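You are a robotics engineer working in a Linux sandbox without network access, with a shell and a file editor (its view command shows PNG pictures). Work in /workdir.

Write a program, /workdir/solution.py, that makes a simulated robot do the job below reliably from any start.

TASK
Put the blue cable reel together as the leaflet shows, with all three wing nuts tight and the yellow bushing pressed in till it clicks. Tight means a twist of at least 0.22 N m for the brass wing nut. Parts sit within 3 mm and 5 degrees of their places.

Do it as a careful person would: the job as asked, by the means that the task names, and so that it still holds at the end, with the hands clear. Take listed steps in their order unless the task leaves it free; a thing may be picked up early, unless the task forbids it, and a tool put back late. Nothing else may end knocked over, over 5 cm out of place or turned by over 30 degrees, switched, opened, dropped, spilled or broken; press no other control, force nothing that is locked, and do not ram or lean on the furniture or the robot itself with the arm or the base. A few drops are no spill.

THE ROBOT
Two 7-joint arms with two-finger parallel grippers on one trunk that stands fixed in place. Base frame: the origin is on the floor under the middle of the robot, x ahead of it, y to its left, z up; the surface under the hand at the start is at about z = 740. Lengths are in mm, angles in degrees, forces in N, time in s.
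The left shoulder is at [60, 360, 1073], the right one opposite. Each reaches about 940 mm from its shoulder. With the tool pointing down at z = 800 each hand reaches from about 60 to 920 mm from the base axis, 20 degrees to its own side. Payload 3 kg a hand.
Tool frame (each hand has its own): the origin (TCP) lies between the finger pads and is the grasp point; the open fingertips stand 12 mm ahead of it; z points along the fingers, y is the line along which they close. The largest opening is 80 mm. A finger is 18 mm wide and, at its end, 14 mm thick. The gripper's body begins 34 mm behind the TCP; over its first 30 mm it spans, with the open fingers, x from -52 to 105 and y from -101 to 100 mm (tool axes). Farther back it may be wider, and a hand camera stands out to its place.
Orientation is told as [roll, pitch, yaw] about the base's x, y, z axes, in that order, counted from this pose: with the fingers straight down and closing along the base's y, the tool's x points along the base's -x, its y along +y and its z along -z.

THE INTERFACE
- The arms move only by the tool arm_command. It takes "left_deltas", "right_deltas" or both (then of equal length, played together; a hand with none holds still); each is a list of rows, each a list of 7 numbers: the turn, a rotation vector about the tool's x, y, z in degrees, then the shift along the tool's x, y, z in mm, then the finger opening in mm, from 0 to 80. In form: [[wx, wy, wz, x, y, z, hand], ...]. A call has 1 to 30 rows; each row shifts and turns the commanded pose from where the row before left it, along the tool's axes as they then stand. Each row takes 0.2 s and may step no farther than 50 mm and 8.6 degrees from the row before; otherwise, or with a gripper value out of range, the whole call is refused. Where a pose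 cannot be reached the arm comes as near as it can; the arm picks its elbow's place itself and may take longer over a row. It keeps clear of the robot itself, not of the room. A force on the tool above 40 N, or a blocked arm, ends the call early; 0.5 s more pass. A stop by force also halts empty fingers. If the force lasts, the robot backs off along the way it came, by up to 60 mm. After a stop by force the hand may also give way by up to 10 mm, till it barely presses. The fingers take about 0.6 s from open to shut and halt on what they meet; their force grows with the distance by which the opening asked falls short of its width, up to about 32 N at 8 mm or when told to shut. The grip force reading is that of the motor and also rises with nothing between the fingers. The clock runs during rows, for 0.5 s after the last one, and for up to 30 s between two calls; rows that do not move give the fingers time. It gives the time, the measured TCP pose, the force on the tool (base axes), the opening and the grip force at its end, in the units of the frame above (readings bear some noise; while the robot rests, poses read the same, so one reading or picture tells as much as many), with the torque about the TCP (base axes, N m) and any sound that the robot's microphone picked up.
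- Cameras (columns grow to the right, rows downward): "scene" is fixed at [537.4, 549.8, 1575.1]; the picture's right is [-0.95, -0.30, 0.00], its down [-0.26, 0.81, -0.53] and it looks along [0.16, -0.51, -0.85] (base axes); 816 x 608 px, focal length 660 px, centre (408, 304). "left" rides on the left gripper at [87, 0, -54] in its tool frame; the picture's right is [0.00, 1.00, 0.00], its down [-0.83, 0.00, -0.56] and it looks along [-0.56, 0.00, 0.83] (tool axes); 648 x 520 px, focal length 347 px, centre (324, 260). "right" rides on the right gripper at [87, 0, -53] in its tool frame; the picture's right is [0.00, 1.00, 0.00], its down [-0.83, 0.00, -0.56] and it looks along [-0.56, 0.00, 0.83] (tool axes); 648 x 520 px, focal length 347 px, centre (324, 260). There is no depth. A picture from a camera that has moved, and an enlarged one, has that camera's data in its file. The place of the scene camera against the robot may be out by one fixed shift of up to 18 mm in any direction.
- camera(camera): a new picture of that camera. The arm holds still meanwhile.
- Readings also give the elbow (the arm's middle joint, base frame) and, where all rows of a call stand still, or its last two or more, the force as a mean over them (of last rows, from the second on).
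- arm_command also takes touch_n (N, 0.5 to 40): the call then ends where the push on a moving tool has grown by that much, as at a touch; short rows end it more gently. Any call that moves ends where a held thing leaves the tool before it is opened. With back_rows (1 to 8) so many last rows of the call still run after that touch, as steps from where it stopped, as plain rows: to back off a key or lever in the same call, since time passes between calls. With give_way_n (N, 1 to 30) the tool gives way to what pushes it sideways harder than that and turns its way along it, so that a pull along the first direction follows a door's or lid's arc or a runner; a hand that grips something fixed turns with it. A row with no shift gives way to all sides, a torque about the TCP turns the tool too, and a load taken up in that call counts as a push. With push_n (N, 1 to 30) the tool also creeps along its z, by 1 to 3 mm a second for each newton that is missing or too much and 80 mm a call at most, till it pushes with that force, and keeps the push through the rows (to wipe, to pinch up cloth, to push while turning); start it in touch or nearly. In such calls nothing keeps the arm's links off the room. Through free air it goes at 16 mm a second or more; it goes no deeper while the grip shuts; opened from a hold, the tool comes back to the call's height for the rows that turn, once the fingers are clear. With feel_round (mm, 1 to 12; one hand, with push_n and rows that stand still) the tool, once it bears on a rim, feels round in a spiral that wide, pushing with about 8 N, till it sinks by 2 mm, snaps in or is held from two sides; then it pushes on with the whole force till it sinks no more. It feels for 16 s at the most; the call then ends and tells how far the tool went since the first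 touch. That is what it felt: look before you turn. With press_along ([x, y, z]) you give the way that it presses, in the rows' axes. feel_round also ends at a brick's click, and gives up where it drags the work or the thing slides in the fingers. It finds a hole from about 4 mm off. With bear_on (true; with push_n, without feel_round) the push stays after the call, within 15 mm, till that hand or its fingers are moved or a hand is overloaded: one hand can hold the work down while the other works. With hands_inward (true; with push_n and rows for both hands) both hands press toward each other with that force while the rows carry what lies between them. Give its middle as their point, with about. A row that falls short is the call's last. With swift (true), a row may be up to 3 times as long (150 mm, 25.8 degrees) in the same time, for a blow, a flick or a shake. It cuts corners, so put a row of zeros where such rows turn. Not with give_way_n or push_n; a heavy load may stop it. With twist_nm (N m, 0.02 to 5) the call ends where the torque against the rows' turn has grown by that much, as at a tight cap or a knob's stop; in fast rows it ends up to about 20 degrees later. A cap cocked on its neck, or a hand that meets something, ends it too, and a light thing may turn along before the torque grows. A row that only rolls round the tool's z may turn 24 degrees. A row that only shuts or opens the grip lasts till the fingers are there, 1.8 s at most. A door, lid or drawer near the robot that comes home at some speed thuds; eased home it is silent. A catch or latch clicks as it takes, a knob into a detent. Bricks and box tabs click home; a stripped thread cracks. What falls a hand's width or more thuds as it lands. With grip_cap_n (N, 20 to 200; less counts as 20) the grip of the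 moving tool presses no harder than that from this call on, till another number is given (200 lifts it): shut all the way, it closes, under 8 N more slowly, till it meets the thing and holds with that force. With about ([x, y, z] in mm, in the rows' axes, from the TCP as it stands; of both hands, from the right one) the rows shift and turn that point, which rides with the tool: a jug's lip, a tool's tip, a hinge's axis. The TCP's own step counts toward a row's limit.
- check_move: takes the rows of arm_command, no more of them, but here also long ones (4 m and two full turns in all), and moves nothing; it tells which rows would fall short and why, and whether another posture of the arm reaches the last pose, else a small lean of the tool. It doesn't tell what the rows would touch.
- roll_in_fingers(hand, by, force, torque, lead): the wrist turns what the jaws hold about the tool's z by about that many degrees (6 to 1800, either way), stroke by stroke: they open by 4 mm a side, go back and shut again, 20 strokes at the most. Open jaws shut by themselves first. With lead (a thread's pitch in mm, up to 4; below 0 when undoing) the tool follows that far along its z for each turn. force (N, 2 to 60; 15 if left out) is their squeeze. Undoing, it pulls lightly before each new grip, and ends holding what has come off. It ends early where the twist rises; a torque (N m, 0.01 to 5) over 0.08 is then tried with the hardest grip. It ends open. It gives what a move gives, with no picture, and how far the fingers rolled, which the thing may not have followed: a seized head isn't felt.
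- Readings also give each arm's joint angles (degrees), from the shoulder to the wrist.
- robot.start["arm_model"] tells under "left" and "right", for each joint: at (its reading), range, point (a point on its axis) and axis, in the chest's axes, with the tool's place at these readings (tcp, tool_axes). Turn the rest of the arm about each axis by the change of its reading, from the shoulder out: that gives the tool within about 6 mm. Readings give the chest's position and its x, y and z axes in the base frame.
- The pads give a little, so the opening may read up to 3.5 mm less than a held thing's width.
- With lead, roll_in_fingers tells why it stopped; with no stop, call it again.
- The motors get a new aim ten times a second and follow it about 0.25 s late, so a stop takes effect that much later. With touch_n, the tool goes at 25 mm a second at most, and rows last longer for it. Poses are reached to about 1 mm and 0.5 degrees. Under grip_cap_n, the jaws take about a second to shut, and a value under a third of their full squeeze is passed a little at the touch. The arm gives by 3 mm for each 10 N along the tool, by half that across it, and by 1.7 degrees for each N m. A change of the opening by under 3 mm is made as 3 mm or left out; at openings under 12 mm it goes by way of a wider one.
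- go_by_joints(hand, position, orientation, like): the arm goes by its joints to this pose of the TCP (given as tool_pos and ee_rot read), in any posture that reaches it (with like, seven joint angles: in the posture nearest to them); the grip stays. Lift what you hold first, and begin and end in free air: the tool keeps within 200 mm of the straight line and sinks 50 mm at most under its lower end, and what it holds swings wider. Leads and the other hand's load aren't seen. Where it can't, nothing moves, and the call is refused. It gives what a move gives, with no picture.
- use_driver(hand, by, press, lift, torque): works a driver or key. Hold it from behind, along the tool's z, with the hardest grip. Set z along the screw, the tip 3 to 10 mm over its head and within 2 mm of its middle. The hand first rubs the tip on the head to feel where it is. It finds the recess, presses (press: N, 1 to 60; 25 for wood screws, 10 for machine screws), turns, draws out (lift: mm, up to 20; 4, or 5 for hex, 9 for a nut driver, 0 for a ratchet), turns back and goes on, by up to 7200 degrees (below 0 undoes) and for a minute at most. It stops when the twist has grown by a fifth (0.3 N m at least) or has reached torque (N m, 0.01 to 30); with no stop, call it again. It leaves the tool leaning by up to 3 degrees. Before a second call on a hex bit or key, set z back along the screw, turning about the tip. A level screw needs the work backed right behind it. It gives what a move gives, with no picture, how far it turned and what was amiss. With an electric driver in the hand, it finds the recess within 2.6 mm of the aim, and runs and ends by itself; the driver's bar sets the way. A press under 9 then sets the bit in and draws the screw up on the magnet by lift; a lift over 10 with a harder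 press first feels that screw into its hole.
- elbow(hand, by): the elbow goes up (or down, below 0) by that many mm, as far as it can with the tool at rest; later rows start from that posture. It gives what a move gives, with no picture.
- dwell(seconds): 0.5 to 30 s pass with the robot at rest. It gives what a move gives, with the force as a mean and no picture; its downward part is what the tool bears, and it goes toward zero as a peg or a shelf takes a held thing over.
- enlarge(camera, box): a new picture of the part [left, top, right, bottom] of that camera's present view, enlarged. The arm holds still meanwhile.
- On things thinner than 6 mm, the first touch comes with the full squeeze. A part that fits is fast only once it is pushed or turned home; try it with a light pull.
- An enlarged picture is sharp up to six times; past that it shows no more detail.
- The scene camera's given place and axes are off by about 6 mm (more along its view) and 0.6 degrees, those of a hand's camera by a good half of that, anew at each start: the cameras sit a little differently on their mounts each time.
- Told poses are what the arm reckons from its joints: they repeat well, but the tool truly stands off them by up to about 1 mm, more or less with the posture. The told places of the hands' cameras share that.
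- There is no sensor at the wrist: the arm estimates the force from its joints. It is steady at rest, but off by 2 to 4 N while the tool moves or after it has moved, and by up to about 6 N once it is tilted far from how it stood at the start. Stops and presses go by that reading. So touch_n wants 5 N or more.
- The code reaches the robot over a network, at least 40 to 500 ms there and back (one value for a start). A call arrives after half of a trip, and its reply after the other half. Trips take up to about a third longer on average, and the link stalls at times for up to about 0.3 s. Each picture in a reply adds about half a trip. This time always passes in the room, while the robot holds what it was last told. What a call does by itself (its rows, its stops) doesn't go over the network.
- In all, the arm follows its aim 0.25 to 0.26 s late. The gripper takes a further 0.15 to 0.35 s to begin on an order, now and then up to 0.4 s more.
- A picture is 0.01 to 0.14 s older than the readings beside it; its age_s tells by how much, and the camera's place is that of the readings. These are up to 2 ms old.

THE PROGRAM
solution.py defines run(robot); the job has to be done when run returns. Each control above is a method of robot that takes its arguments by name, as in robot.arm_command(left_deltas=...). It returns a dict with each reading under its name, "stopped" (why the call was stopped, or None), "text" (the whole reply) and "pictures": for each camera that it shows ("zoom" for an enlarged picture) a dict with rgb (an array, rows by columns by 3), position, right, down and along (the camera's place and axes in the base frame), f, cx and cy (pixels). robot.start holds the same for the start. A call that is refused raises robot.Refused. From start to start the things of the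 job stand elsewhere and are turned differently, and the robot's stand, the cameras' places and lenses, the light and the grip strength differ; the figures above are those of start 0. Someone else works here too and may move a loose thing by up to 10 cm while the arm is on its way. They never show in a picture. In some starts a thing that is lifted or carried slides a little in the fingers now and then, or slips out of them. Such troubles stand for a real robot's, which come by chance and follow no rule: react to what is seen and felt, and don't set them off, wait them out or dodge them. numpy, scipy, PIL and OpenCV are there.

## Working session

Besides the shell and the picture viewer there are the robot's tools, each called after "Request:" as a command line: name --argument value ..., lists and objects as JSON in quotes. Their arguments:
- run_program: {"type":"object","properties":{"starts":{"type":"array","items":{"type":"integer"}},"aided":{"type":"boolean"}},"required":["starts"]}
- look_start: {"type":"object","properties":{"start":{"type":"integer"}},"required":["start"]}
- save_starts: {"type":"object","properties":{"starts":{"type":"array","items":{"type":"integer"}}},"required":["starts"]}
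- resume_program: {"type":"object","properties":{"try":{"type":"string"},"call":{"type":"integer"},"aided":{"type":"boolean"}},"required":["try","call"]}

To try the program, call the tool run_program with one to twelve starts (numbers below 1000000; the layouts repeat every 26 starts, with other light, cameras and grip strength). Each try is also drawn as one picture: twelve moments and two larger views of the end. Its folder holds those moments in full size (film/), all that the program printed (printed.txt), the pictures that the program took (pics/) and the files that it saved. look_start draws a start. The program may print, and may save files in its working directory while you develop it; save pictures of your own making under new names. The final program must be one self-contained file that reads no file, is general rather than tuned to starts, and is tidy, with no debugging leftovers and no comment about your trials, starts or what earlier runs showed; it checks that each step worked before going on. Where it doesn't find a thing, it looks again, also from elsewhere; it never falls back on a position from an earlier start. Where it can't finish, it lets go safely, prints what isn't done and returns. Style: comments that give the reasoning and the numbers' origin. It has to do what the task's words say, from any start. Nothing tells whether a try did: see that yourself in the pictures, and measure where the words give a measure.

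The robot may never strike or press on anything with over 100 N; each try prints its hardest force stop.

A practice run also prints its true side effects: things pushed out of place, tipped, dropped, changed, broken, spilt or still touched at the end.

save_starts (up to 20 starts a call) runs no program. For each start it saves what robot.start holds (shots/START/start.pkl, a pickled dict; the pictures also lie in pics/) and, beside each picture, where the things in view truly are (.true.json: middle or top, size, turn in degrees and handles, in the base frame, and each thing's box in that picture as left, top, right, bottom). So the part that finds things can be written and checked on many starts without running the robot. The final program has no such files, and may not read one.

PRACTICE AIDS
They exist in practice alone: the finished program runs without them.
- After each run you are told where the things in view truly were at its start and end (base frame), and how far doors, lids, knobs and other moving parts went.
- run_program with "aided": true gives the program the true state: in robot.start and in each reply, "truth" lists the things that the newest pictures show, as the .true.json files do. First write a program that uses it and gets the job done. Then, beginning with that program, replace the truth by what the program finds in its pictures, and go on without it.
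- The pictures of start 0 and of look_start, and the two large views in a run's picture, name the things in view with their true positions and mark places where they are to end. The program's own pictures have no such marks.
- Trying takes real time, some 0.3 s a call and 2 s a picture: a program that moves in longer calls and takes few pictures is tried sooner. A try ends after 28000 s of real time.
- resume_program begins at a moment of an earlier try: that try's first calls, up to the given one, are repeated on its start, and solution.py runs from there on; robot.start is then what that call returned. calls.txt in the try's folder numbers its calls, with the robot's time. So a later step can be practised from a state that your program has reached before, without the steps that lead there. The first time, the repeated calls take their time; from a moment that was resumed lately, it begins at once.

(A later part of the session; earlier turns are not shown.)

```bash
cd /workdir; grep -v "<detect" runs/022_start4/printed.txt | sed -n '45,260p' | cut -c1-200 | grep -v "take \[.* 97[45]" | head -150
```

```text
50 l grip<take [595.1 203.  863.2] y-60.1 l0.2 f [ 0.9  1.  -0.4] m0.10 w 55.7 q7 -21 t102 
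    fit locate<grip axle tube [51] 0.77 [596.1 206.1 739.9] y-0.0 t0.0 ERR [ 0.1 -0.9  0.4] y0.0 truetilt 0 
52 l grip<take [596.  206.2 848.8] y-60.2 l0.2 f [ 0.  -0.3  0.1] m0.03 w 55.7 q7 -20 t103 
53 l grip<take [596.6 205.8 823.3] y-60.2 l0.2 f [0.8 0.5 1.4] m0.04 w 55.7 q7 -18 t105 
54 l grip<take [596.5 205.9 823.3] y-60.2 l0.2 f [0.7 0.5 1.5] m0.07 w 31.9 q7 -18 t107 
55 l take<put_in [595.8 206.7 848.3] y-60.1 l0.2 f [ 0.2  0.2 -0.7] m-0.02 w 31.9 q7 -20 t108 
56 l aim_at<put_in [596.3 206.4 955.5] y-60.1 l0.2 f [0.8 0.  0.1] m-0.01 w 31.9 q7 -29 t109 
57 l aim_at<put_in [676.4  -5.2 954.5] y-77.7 l0.2 f [ 0.5  1.8 -0.1] m0.05 w 31.9 q7 -28 t112 
    fit see_held<aim_at axle tube [58] 0.93 [675.8  -4.6 871.4] y-17.5 t0.7 ERR [ 0.3 -0.9 -0.1] y0.0 truetilt 0 inhand [ 0.6 -0.1 83.1] [ 0.3  0.2 -0. ]
    fit locate<see_reel lower flange [58] 0.94 [675.5  -4.8 740. ] y12.2 t0.0 ERR [-0.5 -0.8  0. ] y0.2 truetilt 0 
59 l aim_at<put_in [675.7  -5.  955.2] y-77.7 l0.4 f [-0.6  1.1 -0.4] m0.04 w 31.9 q7 -28 t113 
60 l aim_at<put_in [675.6  -4.6 868.2] y-77.7 l0.4 f [-0.7 -0.6 -0.2] m0.09 w 31.9 q7 -26 t117 
    fit see_held<aim_at axle tube [61] 0.96 [675.8  -4.4 784.6] y-17.5 t0.1 ERR [-0.3 -0.4  0.1] y0.0 truetilt 0 inhand [ 0.6 -0.2 83.6] [-0.1 -0.   0. ]
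    fit see_reel<aim_at lower flange [61] 0.86 [675.8  -5.  740.2] y12.2 t0.0 ERR [-0.2 -1.   0.2] y0.2 truetilt 0 
62 l lower<put_in [675.6  -4.6 861.9] y-78.2 l0.4 f [ 0.4  0.4 -0.7] m0.15 w 31.9 q7 -27 t119 
63 l lower<put_in [676.2  -4.8 855.9] y-78.2 l0.4 f [-0.2  1.9  0.5] m0.12 w 31.9 q7 -26 t120 
64 l lower<put_in [675.9  -6.1 840.4] y-78.2 l0.4 f [-1.3  1.4  1.2] m-0.02 w 31.9 q7 -26 t122 stopped in row 7 (left hand): the force on the tool changed by as much as was asked; the commanded pose n
65 l is_seated<put_in [675.9  -6.1 840.5] y-78.2 l0.4 f [-1.   1.4  1.2] m-0.01 w 43.8 q7 -26 t124 
66 l is_seated<put_in [676.   -5.1 879.8] y-78.2 l0.4 f [-0.1 -0.2  0.8] m-0.03 w 43.8 q7 -27 t125 
    fit is_seated<put_in axle tube [67] 0.78 [675.7  -5.1 756.8] y-17.8 t0.5 ERR [-0.1 -0.4  0.3] y0.0 truetilt 0 
68 l look_at_reel<draw_reel_near [676.1  -5.2 974.9] y-78.2 l0.4 f [-1.5  0.8 -0.7] m0.01 w 43.8 q7 -30 t127 
69 l look_at_reel<draw_reel_near [636.2  -5.1 975. ] y0.3 l0.2 f [0.  0.8 0.4] m0.05 w 43.8 q7 46 t130 
    fit locate<see_reel lower flange [70] 0.89 [675.7  -4.7 739.9] y12.0 t0.0 ERR [-0.3 -0.7 -0.1] y0.0 truetilt 0 
73 l grip<take [728.1 372.3 875.1] y-87.2 l0.2 f [-0.5  1.2  0. ] m-0.05 w 29.9 q7 -67 t136 
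    fit locate<grip stave [74] 0.90 [727.4 372.7 747.9] y2.9 t0.0 ERR [ 0.5 -0.5  0.4] y0.9 truetilt 0 
75 l grip<take [727.3 372.5 860.9] y-87.3 l0.2 f [-0.3  0.3  1.4] m0.02 w 29.9 q7 -66 t138 
76 l grip<take [727.7 372.9 839.7] y-87.2 l0.2 f [-0.5  0.   0.8] m0.12 w 29.9 q7 -66 t139 
77 l grip<take [727.7 372.9 839.7] y-86.7 l0.2 f [-1.5  0.5  0.5] m0.04 w 7.5 q7 -65 t141 
78 l take<put_in [727.6 372.7 864.3] y-86.7 l0.2 f [ 0.2 -0.1 -0.6] m-0.11 w 7.5 q7 -66 t143 
79 l aim_at<put_in [727.1 372.3 969.8] y-86.7 l0.2 f [ 0.6  0.4 -0.6] m0.04 w 7.5 q7 -69 t144 
80 l aim_at<put_in [743.5 -27.8 968. ] y-107.9 l0.2 f [-1.1 -0.5  0.3] m0.03 w 7.5 q7 -66 t147 
    fit see_held<aim_at stave [81] 0.91 [744.  -28.2 876.5] y-17.6 t0.3 ERR [-0.7 -1.2 -1. ] y0.4 truetilt 0 inhand [-0.5  0.4 91.5] [ 0.2  0.1 -0.3]
    fit see_held<aim_at stave [81] 0.75 [743.9 -29.2 872.3] y-17.0 t2.2 ERR [-1.5 -3.7 -5.2] y1.0 truetilt 0 inhand [-1.5  0.6 95.7] [-0.1 -0.  -0.9]
    fit locate<see_reel lower flange [81] 0.80 [675.8  -5.6 740.3] y13.1 t0.0 ERR [-0.1 -1.6  0.3] y1.1 truetilt 0 
82 l aim_at<put_in [744.  -25.2 970.4] y-107.3 l0.2 f [ 0.2  0.3 -0.3] m-0.11 w 7.5 q7 -65 t148 
83 l aim_at<put_in [744.3 -25.1 862.2] y-107.3 l0.2 f [-0.6  0.3  0.7] m0.09 w 7.5 q7 -63 t153 
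    fit see_held<aim_at stave [84] 0.88 [744.4 -25.4 769.9] y-16.9 t0.6 ERR [-0.4 -0.8 -0.6] y0.1 truetilt 0 inhand [-0.6 -0.  92.3] [-0.   0.3 -0.1]
    fit see_held<aim_at stave [84] 0.88 [744.4 -25.5 769.3] y-16.5 t1.3 ERR [-0.5 -1.5 -1.2] y0.5 truetilt 0 inhand [-0.7  0.1 92.9] [ 0.1 -1.  -0.5]
    fit see_reel<aim_at lower flange [84] 0.71 [675.2  -5.2 740.3] y13.1 t0.0 ERR [-0.8 -1.2  0.3] y1.1 truetilt 0 
85 l lower<put_in [743.7 -25.1 857.3] y-107.3 l0.4 f [-0.4  0.8 -0.4] m0.03 w 7.5 q7 -63 t155 
86 l lower<put_in [743.4 -24.7 851.7] y-107.3 l0.4 f [ 0.3  1.1 -0.2] m0.12 w 7.5 q7 -63 t156 
87 l lower<put_in [744.1 -24.5 845.6] y-107.3 l0.4 f [-0.7 -0.5  1.2] m0.09 w 7.5 q7 -63 t157 stopped in row 5 (left hand): the force on the tool changed by as much as was asked; the commanded pose no
88 l put_in<fit_staves [744.1 -25.  857.6] y-107.3 l0.5 f [-0.6  0.2 -0.4] m0.00 w 7.5 q7 -64 t158 
89 l aim_at<put_in [742.9 -24.2 970.5] y-107.3 l0.4 f [ 1.5 -0.3  0.2] m-0.02 w 7.5 q7 -66 t160 
90 l aim_at<put_in [743.8 -25.3 970.1] y-107.3 l0.4 f [ 0.6  0.8 -0.5] m-0.05 w 7.5 q7 -65 t161 
    fit see_held<aim_at stave [91] 0.94 [744.3 -26.8 877.6] y-16.9 t0.2 ERR [-0.5 -1.6 -0.9] y0.1 truetilt 0 inhand [-0.9  0.3 92.5] [ 0.  -0.2  0. ]
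    fit locate<see_reel lower flange [91] 0.79 [675.6  -5.3 740.1] y12.3 t0.0 ERR [-0.4 -1.3  0.1] y0.3 truetilt 0 
92 l aim_at<put_in [743.8 -25.5 970. ] y-108.2 l0.4 f [1.2 0.4 0.6] m-0.02 w 7.5 q7 -66 t162 
93 l aim_at<put_in [744.4 -26.2 862.8] y-108.2 l0.5 f [-0.3  0.8  1.2] m0.07 w 7.5 q7 -64 t167 
    fit see_held<aim_at stave [94] 0.91 [745.3 -27.  770.3] y-17.6 t0.5 ERR [ 0.2 -0.9 -1.3] y0.4 truetilt 0 inhand [-0.1  0.2 92.6] [-0.1  0.3 -0.2]
    fit see_held<aim_at stave [94] 0.86 [745.3 -27.1 769.6] y-17.3 t1.0 ERR [ 0.1 -1.6 -2. ] y0.7 truetilt 0 inhand [-0.2  0.3 93.2] [-0.  -1.  -0.5]
    fit see_reel<aim_at lower flange [94] 0.77 [675.4  -5.1 740.3] y12.3 t0.0 ERR [-0.6 -1.1  0.3] y0.3 truetilt 0 
95 l lower<put_in [743.3 -26.5 857.2] y-108.2 l0.5 f [1.5 0.3 1.1] m0.08 w 7.5 q7 -64 t169 
96 l lower<put_in [743.8 -26.2 852. ] y-108.1 l0.5 f [ 0.9  0.7 -0.6] m0.04 w 7.5 q7 -64 t170 
97 l lower<put_in [743.8 -25.8 839.6] y-108.1 l0.4 f [-0.3 -0.2  0.8] m0.14 w 7.5 q7 -64 t172 stopped in row 6 (left hand): the force on the tool changed by as much as was asked; the commanded pose no
98 l is_seated<put_in [743.9 -25.7 839.6] y-108.6 l0.4 f [-0.2  0.8  1.5] m0.05 w 20.3 q7 -65 t174 
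99 l is_seated<put_in [743.7 -26.  879.4] y-108.6 l0.4 f [-0.4  0.4 -0.2] m0.02 w 20.3 q7 -65 t175 
    fit is_seated<put_in stave [100] 0.94 [743.8 -26.9 747.5] y-17.9 t0.1 ERR [ 0.1 -1.6 -0. ] y0.1 truetilt 0 
104 l grip<take [732.  267.1 874.5] y-87.2 l0.2 f [-1.2 -0.4  1.4] m0.05 w 30.4 q7 -58 t181 
    fit locate<grip stave [105] 0.89 [732.  268.3 748. ] y2.9 t0.0 ERR [ 0.1 -0.9  0.5] y0.9 truetilt 0 
106 l grip<take [731.8 267.6 861.4] y-87.2 l0.2 f [0.1 0.8 0.5] m0.00 w 30.4 q7 -58 t182 
107 l grip<take [732.1 268.1 840.7] y-87.2 l0.2 f [1.1 0.6 1.1] m-0.05 w 30.4 q7 -58 t184 
108 l grip<take [732.  267.9 840.6] y-87.2 l0.2 f [-0.2  1.   1.3] m-0.03 w 7.2 q7 -58 t186 
109 l take<put_in [732.8 268.1 865.6] y-87.2 l0.2 f [-0.8  1.4  0.4] m-0.05 w 7.2 q7 -59 t188 
110 l aim_at<put_in [732.8 268.3 970.3] y-87.2 l0.2 f [ 0.9  0.2 -0.6] m0.05 w 7.2 q7 -62 t189 
111 l aim_at<put_in [729.1  42.5 970.1] y-47.6 l0.1 f [-0.4  0.4 -0.7] m0.10 w 7.2 q7 -8 t191 
    fit see_held<aim_at stave [112] 0.86 [728.5  42.7 876.4] y44.0 t0.9 ERR [ 1.3 -1.4 -1.1] y0.0 truetilt 0 inhand [ 0.6 -0.5 93.7] [ 0.3  0.9 -1.6]
    fit see_held<aim_at stave [112] 0.77 [728.2  42.9 877.6] y43.5 t0.1 ERR [ 0.5 -0.7  0.2] y-0.5 truetilt 0 inhand [ 0.9 -0.5 92.5] [ 0.2 -0.  -1.1]
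    fit locate<see_reel lower flange [112] 0.81 [675.8  -5.2 740.2] y12.3 t0.0 ERR [-0.2 -1.2  0.2] y0.3 truetilt 0 
113 l aim_at<put_in [727.4  44.1 971.2] y-49.4 l0.9 f [ 1.  -0.3  0.2] m0.06 w 7.2 q7 -10 t192 
114 l aim_at<put_in [727.8  42.5 863.9] y-49.4 l0.9 f [0.9 0.1 0.3] m0.10 w 7.2 q7 -7 t198 
    fit see_held<aim_at stave [115] 0.85 [728.4  42.3 770.5] y42.3 t0.4 ERR [ 0.2 -1.1 -1. ] y0.3 truetilt 1 inhand [ 0.7 -0.2 93.4] [-0.1 -0.5 -0. ]
    fit see_reel<aim_at lower flange [115] 0.99 [675.8  -5.2 740.3] y12.3 t0.0 ERR [-0.2 -1.2  0.3] y0.3 truetilt 0 
116 l lower<put_in [728.8  42.9 858.2] y-49.4 l0.6 f [0.2 1.1 0.6] m0.04 w 7.2 q7 -7 t199 
117 l lower<put_in [728.   42.7 852.8] y-49.4 l0.5 f [-0.4  0.5  1.1] m0.07 w 7.2 q7 -7 t200 
118 l lower<put_in [728.7  42.6 840.8] y-49.4 l0.1 f [0.2 1.2 5.6] m0.13 w 7.2 q7 -8 t202 
119 l is_seated<put_in [728.7  42.6 840.8] y-49.4 l0.2 f [1.1 0.7 0.8] m0.12 w 20.3 q7 -8 t204 
120 l is_seated<put_in [728.1  42.8 878.1] y-49.4 l0.2 f [0.1 0.1 0.4] m0.03 w 20.3 q7 -8 t206 
    fit is_seated<put_in stave [121] 0.92 [729.1  42.3 746.8] y42.6 t0.3 ERR [ 1.  -1.2 -0.7] y0.6 truetilt 0 
123 l grip<take [728.   43.6 973.9] y-49.4 l0.3 f [ 0.7 -0.4  0.4] m-0.13 w 20.3 q7 -10 t208 
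125 l grip<take [790.  374.7 875.6] y-87.6 l0.2 f [-0.5  0.3  1.2] m0.05 w 30.2 q7 -71 t212 
    fit locate<grip stave [126] 0.80 [790.4 375.  747.9] y2.9 t0.0 ERR [ 0.5 -1.2  0.4] y0.9 truetilt 0 
127 l grip<take [790.1 374.5 861.3] y-87.1 l0.2 f [ 0.6 -0.1  0.7] m0.01 w 30.2 q7 -70 t213 
128 l grip<take [790.6 375.  839.4] y-87.1 l0.2 f [-0.1  0.5  0.5] m0.18 w 30.2 q7 -70 t215 
129 l grip<take [790.6 375.  839.5] y-87.1 l0.2 f [-0.2  0.6  0.6] m0.17 w 7.5 q7 -70 t216 
130 l take<put_in [790.4 375.3 864.7] y-87.0 l0.2 f [-1.   1.1  1.2] m-0.01 w 7.5 q7 -70 t218 
131 l aim_at<put_in [790.  375.2 970.2] y-87.0 l0.1 f [0.  0.2 0.8] m-0.01 w 7.5 q7 -73 t219 
132 l aim_at<put_in [691.2 -75.8 969.7] y-167.5 l0.2 f [1.3 0.  0.1] m0.07 w 7.5 q7 -116 t222 
    fit see_held<aim_at stave [133] 0.77 [691.8 -75.3 878.6] y-77.4 t0.3 ERR [ 0.  -0.7  0.1] y-0.4 truetilt 0 inhand [ 0.3 -0.5 91.1] [ 0.4 -0.3 -0.1]
    fit locate<see_reel lower flange [133] 0.84 [675.3  -4.4 740.1] y12.3 t0.0 ERR [-0.7 -0.4  0.1] y0.3 truetilt 0 
134 l aim_at<put_in [690.  -74.  969.4] y-167.9 l0.7 f [0.1 0.1 0.2] m0.02 w 7.5 q7 -116 t224 
135 l aim_at<put_in [689.8 -73.7 861.8] y-168.0 l0.7 f [-0.2 -0.2  0.6] m0.18 w 7.5 q7 -114 t229 
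    fit see_held<aim_at stave [136] 0.73 [690.8 -74.5 768.9] y-76.9 t0.7 ERR [-0.6 -0.4 -1.6] y0.1 truetilt 0 inhand [ 0.3 -0.  92.9] [-0.2  0.6 -1. ]
    fit see_reel<aim_at lower flange [136] 1.00 [675.6  -4.4 740.3] y12.3 t0.0 ERR [-0.4 -0.4  0.3] y0.3 truetilt 0 
137 l lower<put_in [691.2 -73.7 857.5] y-168.9 l0.3 f [-0.3  1.3  0.2] m0.03 w 7.5 q7 -116 t230 
138 l lower<put_in [691.5 -73.5 853.4] y-169.0 l0.4 f [0.1 1.  0.2] m0.08 w 7.5 q7 -116 t231 
139 l lower<put_in [690.6 -73.9 839.7] y-168.9 l0.3 f [-0.5  0.2  1.1] m0.13 w 7.5 q7 -115 t234 stopped in row 6 (left hand): the force on the tool changed by as much as was asked; the commanded pose 
140 l is_seated<put_in [690.6 -73.9 839.7] y-168.9 l0.2 f [-0.2  0.   0.6] m0.14 w 20.3 q7 -115 t235 
141 l is_seated<put_in [690.6 -73.9 879.3] y-168.9 l0.2 f [ 0.6 -0.8  0.3] m-0.11 w 20.3 q7 -116 t237 
    fit is_seated<put_in stave [142] 0.89 [690.7 -74.3 747.6] y-77.7 t0.1 ERR [-0.1 -0.6  0.1] y0.3 truetilt 0 
146 l grip<take [795.3 269.3 874.6] y-86.9 l0.1 f [-0.1  0.7  0.9] m-0.03 w 30.4 q7 -63 t243 
    fit locate<grip stave [147] 0.90 [794.9 271.  748. ] y3.0 t0.0 ERR [-0.  -1.2  0.5] y1.0 truetilt 0 
148 l grip<take [794.8 270.5 861.2] y-86.9 l0.1 f [1.  0.5 1.5] m-0.05 w 30.4 q7 -63 t244 
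149 l grip<take [794.9 271.2 839.9] y-86.8 l0.1 f [-0.4  0.5  0.8] m0.00 w 30.4 q7 -63 t246 
150 l grip<take [794.8 271.2 839.9] y-86.9 l0.1 f [-0.4  0.5  0.7] m-0.03 w 7.5 q7 -62 t248 
151 l take<put_in [794.5 271.1 865.8] y-86.9 l0.1 f [ 1.1 -0.1  0.1] m0.03 w 7.5 q7 -63 t250 
152 l aim_at<put_in [794.8 272.4 970.3] y-86.8 l0.1 f [-0.1  0.9  0.6] m-0.02 w 7.5 q7 -65 t251 
153 l aim_at<put_in [659.7  64.7 969.8] y11.8 l0.2 f [ 0.4 -0.4 -0.2] m-0.08 w 7.5 q7 49 t254 
    fit see_held<aim_at stave [154] 0.85 [659.1  64.3 877.2] y102.6 t0.5 ERR [ 0.3 -0.4 -1.3] y0.6 truetilt 0 inhand [ 0.4 -0.3 92.6] [ 0.1  0.3 -0.8]
    fit locate<see_reel lower flange [154] 0.89 [676.1  -4.9 740. ] y12.2 t0.0 ERR [ 0.1 -0.9 -0. ] y0.2 truetilt 0 
155 l aim_at<put_in [660.2  65.  970.9] y11.2 l0.3 f [-0.7 -0.1  0.9] m-0.06 w 7.5 q7 48 t256 
156 l aim_at<put_in [661.1  65.6 862.1] y11.2 l0.3 f [-0.5  1.1  0.1] m0.01 w 7.5 q7 51 t261 
    fit see_held<aim_at stave [157] 0.74 [661.3  65.5 770. ] y102.0 t0.1 ERR [ 0.2 -0.4 -0.6] y-0.0 truetilt 0 inhand [ 0.3 -0.3 92.1] [-0.1  0.  -0. ]
    fit see_reel<aim_at lower flange [157] 0.95 [676.4  -4.8 740.3] y12.2 t0.0 ERR [ 0.4 -0.8  0.3] y0.2 truetilt 0 
158 l lower<put_in [661.   65.7 857.1] y11.2 l0.3 f [0.3 1.  0.3] m0.12 w 7.5 q7 51 t262 
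159 l lower<put_in [661.5  64.7 852.4] y11.3 l0.3 f [-0.5 -0.2  0.2] m0.09 w 7.5 q7 51 t264 
160 l lower<put_in [661.6  65.8 839.6] y11.3 l0.3 f [ 0.  -1.   0.9] m0.08 w 7.5 q7 51 t265 stopped in row 6 (left hand): the force on the tool changed by as much as was asked; the commanded pose now 
161 l is_seated<put_in [661.6  65.8 839.6] y11.2 l0.3 f [-0.1 -0.9  0.8] m0.08 w 20.3 q7 51 t267 
162 l is_seated<put_in [661.9  65.1 879.5] y11.3 l0.3 f [ 0.2 -0.2  0.1] m0.00 w 20.3 q7 50 t269 
    fit is_seated<put_in stave [163] 0.95 [662.   65.4 747.7] y102.2 t0.2 ERR [ 0.7 -0.4  0.2] y0.2 truetilt 0 
167 l grip<take [853.3 377.4 874.5] y92.8 l0.1 f [-0.7  0.6  1.1] m0.11 w 30.4 q7 93 t276 
    fit locate<grip stave [168] 0.89 [853.7 377.9 747.9] y2.3 t0.0 ERR [ 0.8 -0.2  0.4] y0.3 truetilt 0 
169 l grip<take [853.5 377.2 861.6] y92.3 l0.2 f [0.2 0.8 1.5] m-0.07 w 30.4 q7 93 t277 
170 l grip<take [853.2 377.7 840.5] y92.3 l0.1 f [-0.4 -0.3  0.1] m0.09 w 30.4 q7 93 t279 
171 l grip<take [853.3 377.7 840.5] y92.3 l0.1 f [-0.3 -0.2  0.1] m0.05 w 7.5 q7 93 t280 
172 l take<put_in [853.2 377.5 864.5] y92.3 l0.1 f [0.1 0.2 0.8] m-0.02 w 7.5 q7 93 t282 
173 l aim_at<put_in [853.5 378.5 969.9] y92.3 l0.1 f [-0.4  0.1  0.5] m0.02 w 7.5 q7 92 t283 
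174 l aim_at<put_in [621.8 -52.3 971. ] y-47.6 l0.2 f [-1.1  0.6 -0.3] m0.05 w 7.5 q7 3 t288 
    fit see_held<aim_at stave [175] 0.83 [622.6 -53.3 877.5] y-137.2 t0.0 ERR [ 0.5 -0.7 -1. ] y-0.2 truetilt 0 inhand [-1.   0.1 93.5] [-0.1  0.2 -0.4]
    fit locate<see_reel lower flange [175] 0.88 [675.6  -4.2 740.1] y12.0 t0.0 ERR [-0.4 -0.2  0.1] y0.0 truetilt 0 
176 l aim_at<put_in [622.5 -50.5 971.9] y-48.6 l0.2 f [-0.4  0.3  1.7] m0.01 w 7.5 q7 1 t289 
177 l aim_at<put_in [621.9 -51.5 863.8] y-48.6 l0.2 f [0.9 0.6 1.3] m0.11 w 7.5 q7 5 t294 
    fit see_held<aim_at stave [178] 0.73 [623.1 -52.5 770.9] y-138.0 t0.1 ERR [-0.  -0.9 -0.6] y0.0 truetilt 0 inhand [-1.2  0.4 92.9] [-0.  -0.1 -0.2]
    fit see_reel<aim_at lower flange [178] 0.89 [675.9  -4.2 740.1] y12.0 t0.0 ERR [-0.1 -0.2  0.1] y0.0 truetilt 0 
179 l lower<put_in [622.2 -51.2 858.1] y-48.6 l0.2 f [-0.3 -0.1 -0.8] m-0.04 w 7.5 q7 5 t296 
180 l lower<put_in [622.2 -51.2 853.2] y-48.6 l0.2 f [-1.4 -0.6  1.4] m0.07 w 7.5 q7 5 t297 
181 l lower<put_in [621.7 -51.4 840.7] y-48.6 l0.1 f [ 0.5 -0.8  1.7] m0.08 w 7.5 q7 5 t299 stopped in row 6 (left hand): the force on the tool changed by as much as was asked; the commanded pose now 
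182 l is_seated<put_in [621.7 -51.4 840.7] y-48.6 l0.1 f [ 0.5 -0.7  1.2] m0.07 w 20.3 q7 5 t300 
183 l is_seated<put_in [621.4 -50.8 880.5] y-48.6 l0.1 f [ 0.8 -0.1  0. ] m-0.03 w 20.3 q7 4 t302 
    fit is_seated<put_in stave [184] 0.85 [622.5 -52.8 747.8] y-138.0 t0.4 ERR [ 0.2 -0.9  0.3] y-0.0 truetilt 0 
188 l grip<take [857.4 272.7 875.2] y92.8 l3.0 f [0.3 0.8 1.5] m-0.03 w 30.4 q7 101 t310 
    fit locate<grip stave [189] 0.85 [857.9 273.8 748. ] y2.2 t0.0 ERR [ 0.  -0.3  0.5] y0.2 truetilt 0 
190 l grip<take [858.4 274.3 861.5] y92.3 l3.1 f [0.7 0.1 0.3] m0.03 w 30.4 q7 101 t311 
191 l grip<take [857.8 273.8 839.9] y92.3 l3.0 f [-0.8 -0.8  0.1] m0.04 w 30.4 q7 101 t313 
192 l grip<take [857.6 273.8 840.1] y92.3 l2.9 f [-1.3 -0.7  1.2] m0.02 w 7.5 q7 101 t315 
193 l take<put_in [857.9 274.1 865.1] y92.3 l3.0 f [ 1.2 -0.7 -0.1] m-0.05 w 7.5 q7 100 t316 
194 l aim_at<put_in [858.6 274.2 969.3] y92.3 l3.0 f [0.8 0.1 0.6] m0.03 w 7.5 q7 101 t317 
195 l aim_at<put_in [607.2  19.1 971. ] y-107.8 l3.1 f [-0.9  0.4  0.8] m0.09 w 7.5 q7 -58 t323 
    fit see_held<aim_at stave [196] 0.37 [607.8  17.5 878.1] y162.5 t0.5 ERR [ 2.2 -1.5 -1.3] y-0.5 truetilt 3 inhand [-1.2  6.1 92.7] [-0.6  0.1 -0.3]
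    fit see_held<aim_at stave [196] 0.31 [603.6  11.  875.6] y162.8 t2.1 ERR [-0.7 -6.7 -4. ] y-0.2 truetilt 3 inhand [-8.6  4.2 95.4] [ 0.5  0.1 -0.5]
```

```bash
cd /workdir; grep "detect wing nut" runs/022_start3/printed.txt | head -70 | cut -c1-140; cat dev/off.py dev/show.py dev/t4.py
```

```text
    fit locate<detect wing nut [6] 0.24 [567.8 300.9 740.1] y-3.2 t0.0 ERR [ 0.8 10.9  0.6] y68.8 truetilt 0 
    fit locate<detect wing nut [6] 0.62 [566.3 290.2 738.3] y-71.6 t0.0 ERR [-0.7  0.2 -1.2] y0.4 truetilt 0 
    fit locate<detect wing nut [8] 0.22 [568.1 300.2 739.4] y1.7 t0.0 ERR [ 1.1 10.2 -0.1] y73.7 truetilt 0 
    fit locate<detect wing nut [8] 0.66 [570.  292.7 739. ] y-73.0 t0.0 ERR [ 3.   2.7 -0.5] y-1.0 truetilt 0 
    fit locate<detect wing nut [2] 0.16 [686.  -55.6 740.4] y8.8 t0.0 ERR [ 76.  263.4   0.9] y-42.2 truetilt 0 
    fit locate<detect wing nut [2] 0.22 [691.4 -48.6 739. ] y-17.3 t0.0 ERR [ 81.4 270.4  -0.5] y-68.3 truetilt 0 
    fit locate<detect wing nut [2] 0.16 [666.9 -44.3 740.6] y-6.8 t0.0 ERR [ 56.9 274.7   1.1] y-57.8 truetilt 0 
    fit locate<detect wing nut [2] 0.28 [674.2 -36.  739.9] y-36.4 t0.0 ERR [ 64.2 283.    0.4] y-87.4 truetilt 0 
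    fit locate<detect wing nut [6] 0.25 [659.5 -44.4 740.7] y-7.3 t0.0 ERR [ 49.5 274.6   1.2] y-58.3 truetilt 0 
    fit locate<detect wing nut [6] 0.27 [658.9 -42.9 740.6] y-13.7 t0.0 ERR [ 48.9 276.1   1.1] y-64.7 truetilt 0 
    fit locate<detect wing nut [2] 0.17 [674.8 -49.7 739.9] y0.5 t0.0 ERR [ 64.8 269.2   0.4] y-50.5 truetilt 0 
    fit locate<detect wing nut [2] 0.19 [677.9 -38.7 740.3] y-39.0 t0.0 ERR [ 67.9 280.3   0.8] y90.0 truetilt 0 
    fit locate<detect wing nut [6] 0.24 [670.1 -51.6 739.8] y-6.3 t0.0 ERR [ 60.1 267.4   0.3] y-57.3 truetilt 0 
    fit locate<detect wing nut [6] 0.28 [663.3 -45.9 739.4] y-18.3 t0.0 ERR [ 53.3 273.1  -0.1] y-69.3 truetilt 0 
    fit locate<detect wing nut [10] 0.12 [763.5 -41.9 739.6] y7.0 t0.0 ERR [153.5 277.1   0.1] y-44.0 truetilt 0 
    fit locate<detect wing nut [10] 0.37 [763.3 -38.4 740.7] y45.5 t0.0 ERR [153.3 280.6   1.2] y-5.5 truetilt 0 
    fit locate<detect wing nut [15] 0.19 [762.7 -39.3 739.5] y0.1 t0.0 ERR [152.7 279.7  -0. ] y-50.9 truetilt 0 
    fit locate<detect wing nut [15] 0.21 [756.5 -45.9 740. ] y59.2 t0.0 ERR [146.5 273.1   0.5] y8.2 truetilt 0 
    fit locate<detect wing nut [12] 0.16 [762.3 -39.7 739.7] y9.2 t0.0 ERR [152.3 279.3   0.2] y-41.8 truetilt 0 
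    fit locate<detect wing nut [12] 0.17 [762.5 -39.5 740.2] y15.6 t0.0 ERR [152.5 279.5   0.7] y-35.4 truetilt 0 
    fit locate<detect wing nut [10] 0.18 [777.1 -33.3 740.5] y13.4 t0.0 ERR [167.1 285.7   1. ] y-37.6 truetilt 0 
    fit locate<detect wing nut [10] 0.33 [766.3 -36.1 740.8] y46.6 t0.0 ERR [156.3 282.9   1.3] y-4.4 truetilt 0 
    fit locate<detect wing nut [15] 0.15 [772.  -28.6 739.3] y-1.2 t0.0 ERR [162.  290.4  -0.2] y-52.2 truetilt 0 
    fit locate<detect wing nut [15] 0.20 [765.9 -35.6 739.9] y67.9 t0.0 ERR [155.9 283.4   0.4] y16.9 truetilt 0 
    fit locate<detect wing nut [12] 0.13 [772.8 -28.8 739.8] y-1.6 t0.0 ERR [162.8 290.2   0.3] y-52.6 truetilt 0 
    fit locate<detect wing nut [12] 0.20 [767.5 -19.3 740.4] y58.7 t0.0 ERR [157.5 299.7   0.9] y7.7 truetilt 0 
    fit locate<detect wing nut [10] 0.12 [643.9  -2.6 740. ] y1.6 t0.0 ERR [  76.9 -292.6    0.5] y73.6 truetilt 0 
    fit locate<detect wing nut [10] 0.40 [646.6  -1.9 739.9] y-78.0 t0.0 ERR [  79.6 -291.9    0.4] y-6.0 truetilt 0 
    fit locate<detect wing nut [15] 0.17 [638.5  -0.2 739.3] y-3.9 t0.0 ERR [  71.5 -290.2   -0.2] y68.1 truetilt 0 
    fit locate<detect wing nut [15] 0.30 [641.    0.2 740. ] y-85.7 t0.0 ERR [  74.  -289.8    0.5] y-13.7 truetilt 0 
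    fit locate<detect wing nut [2] 0.08 [644.    1.7 741.7] y-0.5 t0.0 ERR [  77.  -288.2    2.2] y71.5 truetilt 0 
    fit locate<detect wing nut [2] 0.32 [648.2   1.3 739.9] y-72.4 t0.0 ERR [  81.2 -288.7    0.4] y-0.4 truetilt 0 
    fit locate<detect wing nut [2] 0.23 [ 608.2 -322.8  739.5] y0.8 t0.0 ERR [-1.8 -3.8  0. ] y-50.2 truetilt 0 
    fit locate<detect wing nut [2] 0.61 [ 613.9 -316.   739.5] y51.3 t0.0 ERR [ 3.9  3.  -0. ] y0.3 truetilt 0 
    fit locate<detect wing nut [4] 0.36 [ 602.8 -323.7  741. ] y6.2 t0.0 ERR [-7.2 -4.7  1.5] y-44.8 truetilt 0 
    fit locate<detect wing nut [4] 0.51 [ 607.9 -314.6  739.9] y51.6 t0.0 ERR [-2.1  4.4  0.4] y0.6 truetilt 0 
    fit locate<detect wing nut [10] 0.08 [ 607.1 -322.2  738.8] y-0.8 t0.0 ERR [-2.9 -3.2 -0.7] y-51.8 truetilt 0 
    fit locate<detect wing nut [10] 0.57 [ 614.4 -317.5  738.7] y55.0 t0.0 ERR [ 4.4  1.5 -0.8] y4.0 truetilt 0 
    fit locate<detect wing nut [10] 0.11 [681.6 -56.1 739.5] y4.8 t0.0 ERR [ 71.6 262.9   0. ] y-46.2 truetilt 0 
    fit locate<detect wing nut [10] 0.33 [689.6 -51.2 740. ] y-20.3 t0.0 ERR [ 79.6 267.8   0.5] y-71.3 truetilt 0 
    fit locate<detect wing nut [15] 0.26 [685.5 -55.1 739.5] y-17.4 t0.0 ERR [ 75.5 263.9   0. ] y-68.4 truetilt 0 
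    fit locate<detect wing nut [15] 0.25 [685.3 -54.9 739.9] y-18.3 t0.0 ERR [ 75.3 264.1   0.4] y-69.3 truetilt 0 
    fit locate<detect wing nut [2] 0.16 [685.9 -55.7 740.6] y8.8 t0.0 ERR [ 75.9 263.3   1.1] y-42.2 truetilt 0 
    fit locate<detect wing nut [2] 0.22 [691.2 -48.7 739.2] y-17.3 t0.0 ERR [ 81.2 270.3  -0.3] y-68.3 truetilt 0 
    fit locate<detect wing nut [6] 0.24 [567.8 300.9 740.3] y-3.1 t0.0 ERR [ 0.8 10.9  0.8] y68.9 truetilt 0 
    fit locate<detect wing nut [6] 0.62 [566.3 290.1 738.5] y-71.6 t0.0 ERR [-0.8  0.1 -1. ] y0.4 truetilt 0 
    fit locate<detect wing nut [8] 0.20 [567.5 301.4 739. ] y4.1 t0.0 ERR [ 0.5 11.4 -0.5] y76.1 truetilt 0 
    fit locate<detect wing nut [8] 0.66 [570.  292.7 739. ] y-73.0 t0.0 ERR [ 3.   2.7 -0.5] y-1.0 truetilt 0 
    fit locate<detect wing nut [17] 0.21 [568.  298.9 739.7] y-1.4 t0.0 ERR [1.  8.9 0.2] y70.6 truetilt 0 
    fit locate<detect wing nut [17] 0.69 [569.5 289.6 737.8] y-73.5 t0.0 ERR [ 2.5 -0.4 -1.7] y-1.5 truetilt 0 
    fit locate<detect wing nut [10] 0.09 [779.  -20.4 738.7] y-0.3 t0.0 ERR [169.  298.6  -0.8] y-51.3 truetilt 0 
    fit locate<detect wing nut [10] 0.17 [788.9  -7.1 740.3] y-79.8 t0.0 ERR [178.9 311.9   0.8] y49.2 truetilt 0 
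    fit locate<detect wing nut [15] 0.13 [778.8 -14.5 738.5] y3.5 t0.0 ERR [168.8 304.5  -1. ] y-47.5 truetilt 0 
    fit locate<detect wing nut [15] 0.14 [780.8  -6.9 738.8] y57.2 t0.0 ERR [170.8 312.1  -0.7] y6.2 truetilt 0 
    fit locate<detect wing nut [12] 0.04 [778.6 -17.8 739.8] y0.5 t0.0 ERR [168.6 301.2   0.3] y-50.5 truetilt 0 
    fit locate<detect wing nut [12] 0.27 [773.9  -9.4 739.7] y66.7 t0.0 ERR [163.9 309.6   0.2] y15.7 truetilt 0 
    fit locate<detect wing nut [15] 0.14 [779.5  29.9 739. ] y1.0 t0.0 ERR [ 212.5 -260.1   -0.5] y73.0 truetilt 0 
    fit locate<detect wing nut [15] 0.17 [780.5  27.9 740.2] y-68.7 t0.0 ERR [ 213.5 -262.1    0.7] y3.3 truetilt 0 
    fit locate<detect wing nut [10] 0.13 [787.7  32.6 743.2] y2.2 t0.0 ERR [ 220.7 -257.4    3.7] y74.2 truetilt 0 
    fit locate<detect wing nut [10] 0.17 [790.2  29.6 740.2] y81.1 t0.0 ERR [ 223.2 -260.4    0.7] y-26.9 truetilt 0 
    fit locate<detect wing nut [17] 0.16 [781.7  29.5 740.2] y0.5 t0.0 ERR [ 214.7 -260.5    0.7] y72.5 truetilt 0 
    fit locate<detect wing nut [17] 0.33 [780.6  29.  739.8] y-70.0 t0.0 ERR [ 213.6 -261.     0.3] y2.0 truetilt 0 
    fit locate<detect wing nut [24] 0.20 [570.5 301.6 740. ] y1.0 t0.0 ERR [ 3.5 11.6  0.5] y73.0 truetilt 0 
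    fit locate<detect wing nut [24] 0.82 [567.3 291.6 737.8] y-70.3 t0.0 ERR [ 0.3  1.6 -1.7] y1.7 truetilt 0 
    fit locate<detect wing nut [6] 0.24 [567.8 300.9 740.1] y-3.2 t0.0 ERR [ 0.8 10.9  0.6] y68.8 truetilt 0 
    fit locate<detect wing nut [6] 0.62 [566.3 290.2 738.3] y-71.6 t0.0 ERR [-0.7  0.2 -1.2] y0.4 truetilt 0 
    fit locate<detect wing nut [8] 0.22 [568.1 300.2 739.4] y1.7 t0.0 ERR [ 1.1 10.2 -0.1] y73.7 truetilt 0 
    fit locate<detect wing nut [8] 0.66 [570.  292.7 739. ] y-73.0 t0.0 ERR [ 3.   2.7 -0.5] y-1.0 truetilt 0 
    fit locate<detect wing nut [10] 0.13 [644.   -2.5 739.7] y1.6 t0.0 ERR [  77.  -292.5    0.2] y73.6 truetilt 0 
    fit locate<detect wing nut [10] 0.40 [646.6  -1.9 739.9] y-78.1 t0.0 ERR [  79.6 -291.9    0.4] y-6.1 truetilt 0 
import sys,json,glob,pickle,time,os
from PIL import Image
exec(''.join(open(f).read() for f in sorted(glob.glob('/workdir/src/[a-e]*.py'))))
if os.path.exists('/workdir/pics/m.png'): os.remove('/workdir/pics/m.png')
np.set_printoptions(precision=2,suppress=True,linewidth=200)
PARTS={p.name:p for p in(LowerFlange,UpperFlange,Tube,Stave,Nut,Bushing,Rod,Comb)}
NAMES={LowerFlange:'lower reel flange',UpperFlange:'upper reel flange',Tube:'axle tube',Stave:'barrel stave',Nut:'brass wing nut',Bushing:'axle bushing'}
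class FA:
    def __init__(s,side): s.mount=np.eye(4); s.side=side; s.doubt=4
class Run:
    def __init__(s,n,cal=True):
        s.dir=glob.glob('/workdir/runs/%03d_*'%n)[0]; s.log=pickle.load(open(glob.glob(s.dir+'/**/log.pkl',recursive=True)[0],'rb')); s.meta={m['n']:m for m in s.log['views']}; s.cal=cal; s.files=sorted((f for f in glob.glob(s.dir+'/pics/*.png') if not os.path.basename(f).startswith('000') and 'scene' not in f),key=lambda f:int(os.path.basename(f).split('_')[0])); s.fits=s.log['fits']
    def view(s,n):
        m=s.meta[n]; f=s.files[list(s.meta).index(n)]; d=json.load(open(f[:-4]+'.json')); d['rgb']=np.array(Image.open(f).convert('RGB'))
        a=FA(m['side']); a.pose=m['tool']; a.width=m['opening']
        if s.cal and 'mount_'+m['side'] in s.log: a.mount=s.log['mount_'+m['side']]; a.doubt=.3
        v=View(d,a); v.n=n; v.truth=m['truth']; v.who=m['who']; return v
def truepose(part,t):
    T=upright(t['centre'],t['foot_top_z'][0],t['yaw']+(90 if part is Stave else 0))
    return T@nudge(x=3.9) if part is Stave else T
def overlay(v,items,S=1.0,others=(),gain=1,box=None):
    im=cv2.resize(np.clip(v.rgb*gain,0,255).astype(np.uint8),None,fx=S,fy=S,interpolation=cv2.INTER_CUBIC)
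    for j,(part,pose) in enumerate(items):
        E=v.visible_edges(part,pose,others)
        if not len(E): continue
        T=inv(v.pose)@pose; at=v.project(T,E)[0]; m,n,s=v.match(T,E,2); ok=(norm(m-at,axis=1)<1.2)&(s>2*FAINT)
        for q,o in zip((at+.5)*S-.5,ok): cv2.circle(im,(int(q[0]*16),int(q[1]*16)),16,(0,255,0) if o else (255,0,0),-1,cv2.LINE_AA,4)
    if box: im=im[int(box[1]*S):int(box[3]*S),int(box[0]*S):int(box[2]*S)].copy()
    cv2.putText(im,str(v.n),(4,14),0,0.5,(255,0,255),1)
    return im
def sheet(ims,cols,out='/workdir/pics/m.png'):
    ims=list(ims)
    while len(ims)%cols: ims.append(0*ims[0])
    Image.fromarray(np.vstack([np.hstack(ims[i:i+cols]) for i in range(0,len(ims),cols)])).save(out)
def desc(T): return 'xyz %s yaw %.1f tilt %.1f'%(T[:3,3],heading(T[:3,0]),tilt(T))
exec(open('/workdir/dev/off.py').read())
# show.py run cols view...   overlays the logged fits
R=Run(int(sys.argv[1])); ims=[]
for a in sys.argv[3:]:
    n=int(a); v=R.view(n); fs=[f for f in R.fits if f['views']==[n]]; best={}
    for f in fs:
        if f['part'] not in best or f['share']>best[f['part']]['share']: best[f['part']]=f
    im=None
    for f in best.values():
        im=overlay(v,[(PARTS[f['part']],f['T'])],others=[(PARTS[p],q) for p,q in f['others']]) if im is None else np.where((lambda o:((o==[0,255,0]).all(2)|(o==[255,0,0]).all(2))[...,None])(o:=overlay(v,[(PARTS[f['part']],f['T'])],others=[(PARTS[p],q) for p,q in f['others']])),o,im)
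    ims.append(overlay(v,[]) if im is None else im)
sheet(ims,int(sys.argv[2]))
exec(open('/workdir/dev/off.py').read())
R=Run(int(sys.argv[1]),cal=False); vs=[R.view(n) for n in list(R.meta)[:4]]; items=[]
_l=locate
def locate(*a):
    r=_l(*a); print('%.2f'%r[1],end=' '); return r
for part,c in {LowerFlange: 1, UpperFlange: 1, Tube: 1, Stave: 6, Nut: 3, Bushing: 1}.items():
    t=time.time(); f=Assembly.detect(part,vs,c); items+=[(part,p) for p in f]; print(part.name,len(f),'%.1fs'%(time.time()-t))
sheet([overlay(v,items) for v in vs],2)
```

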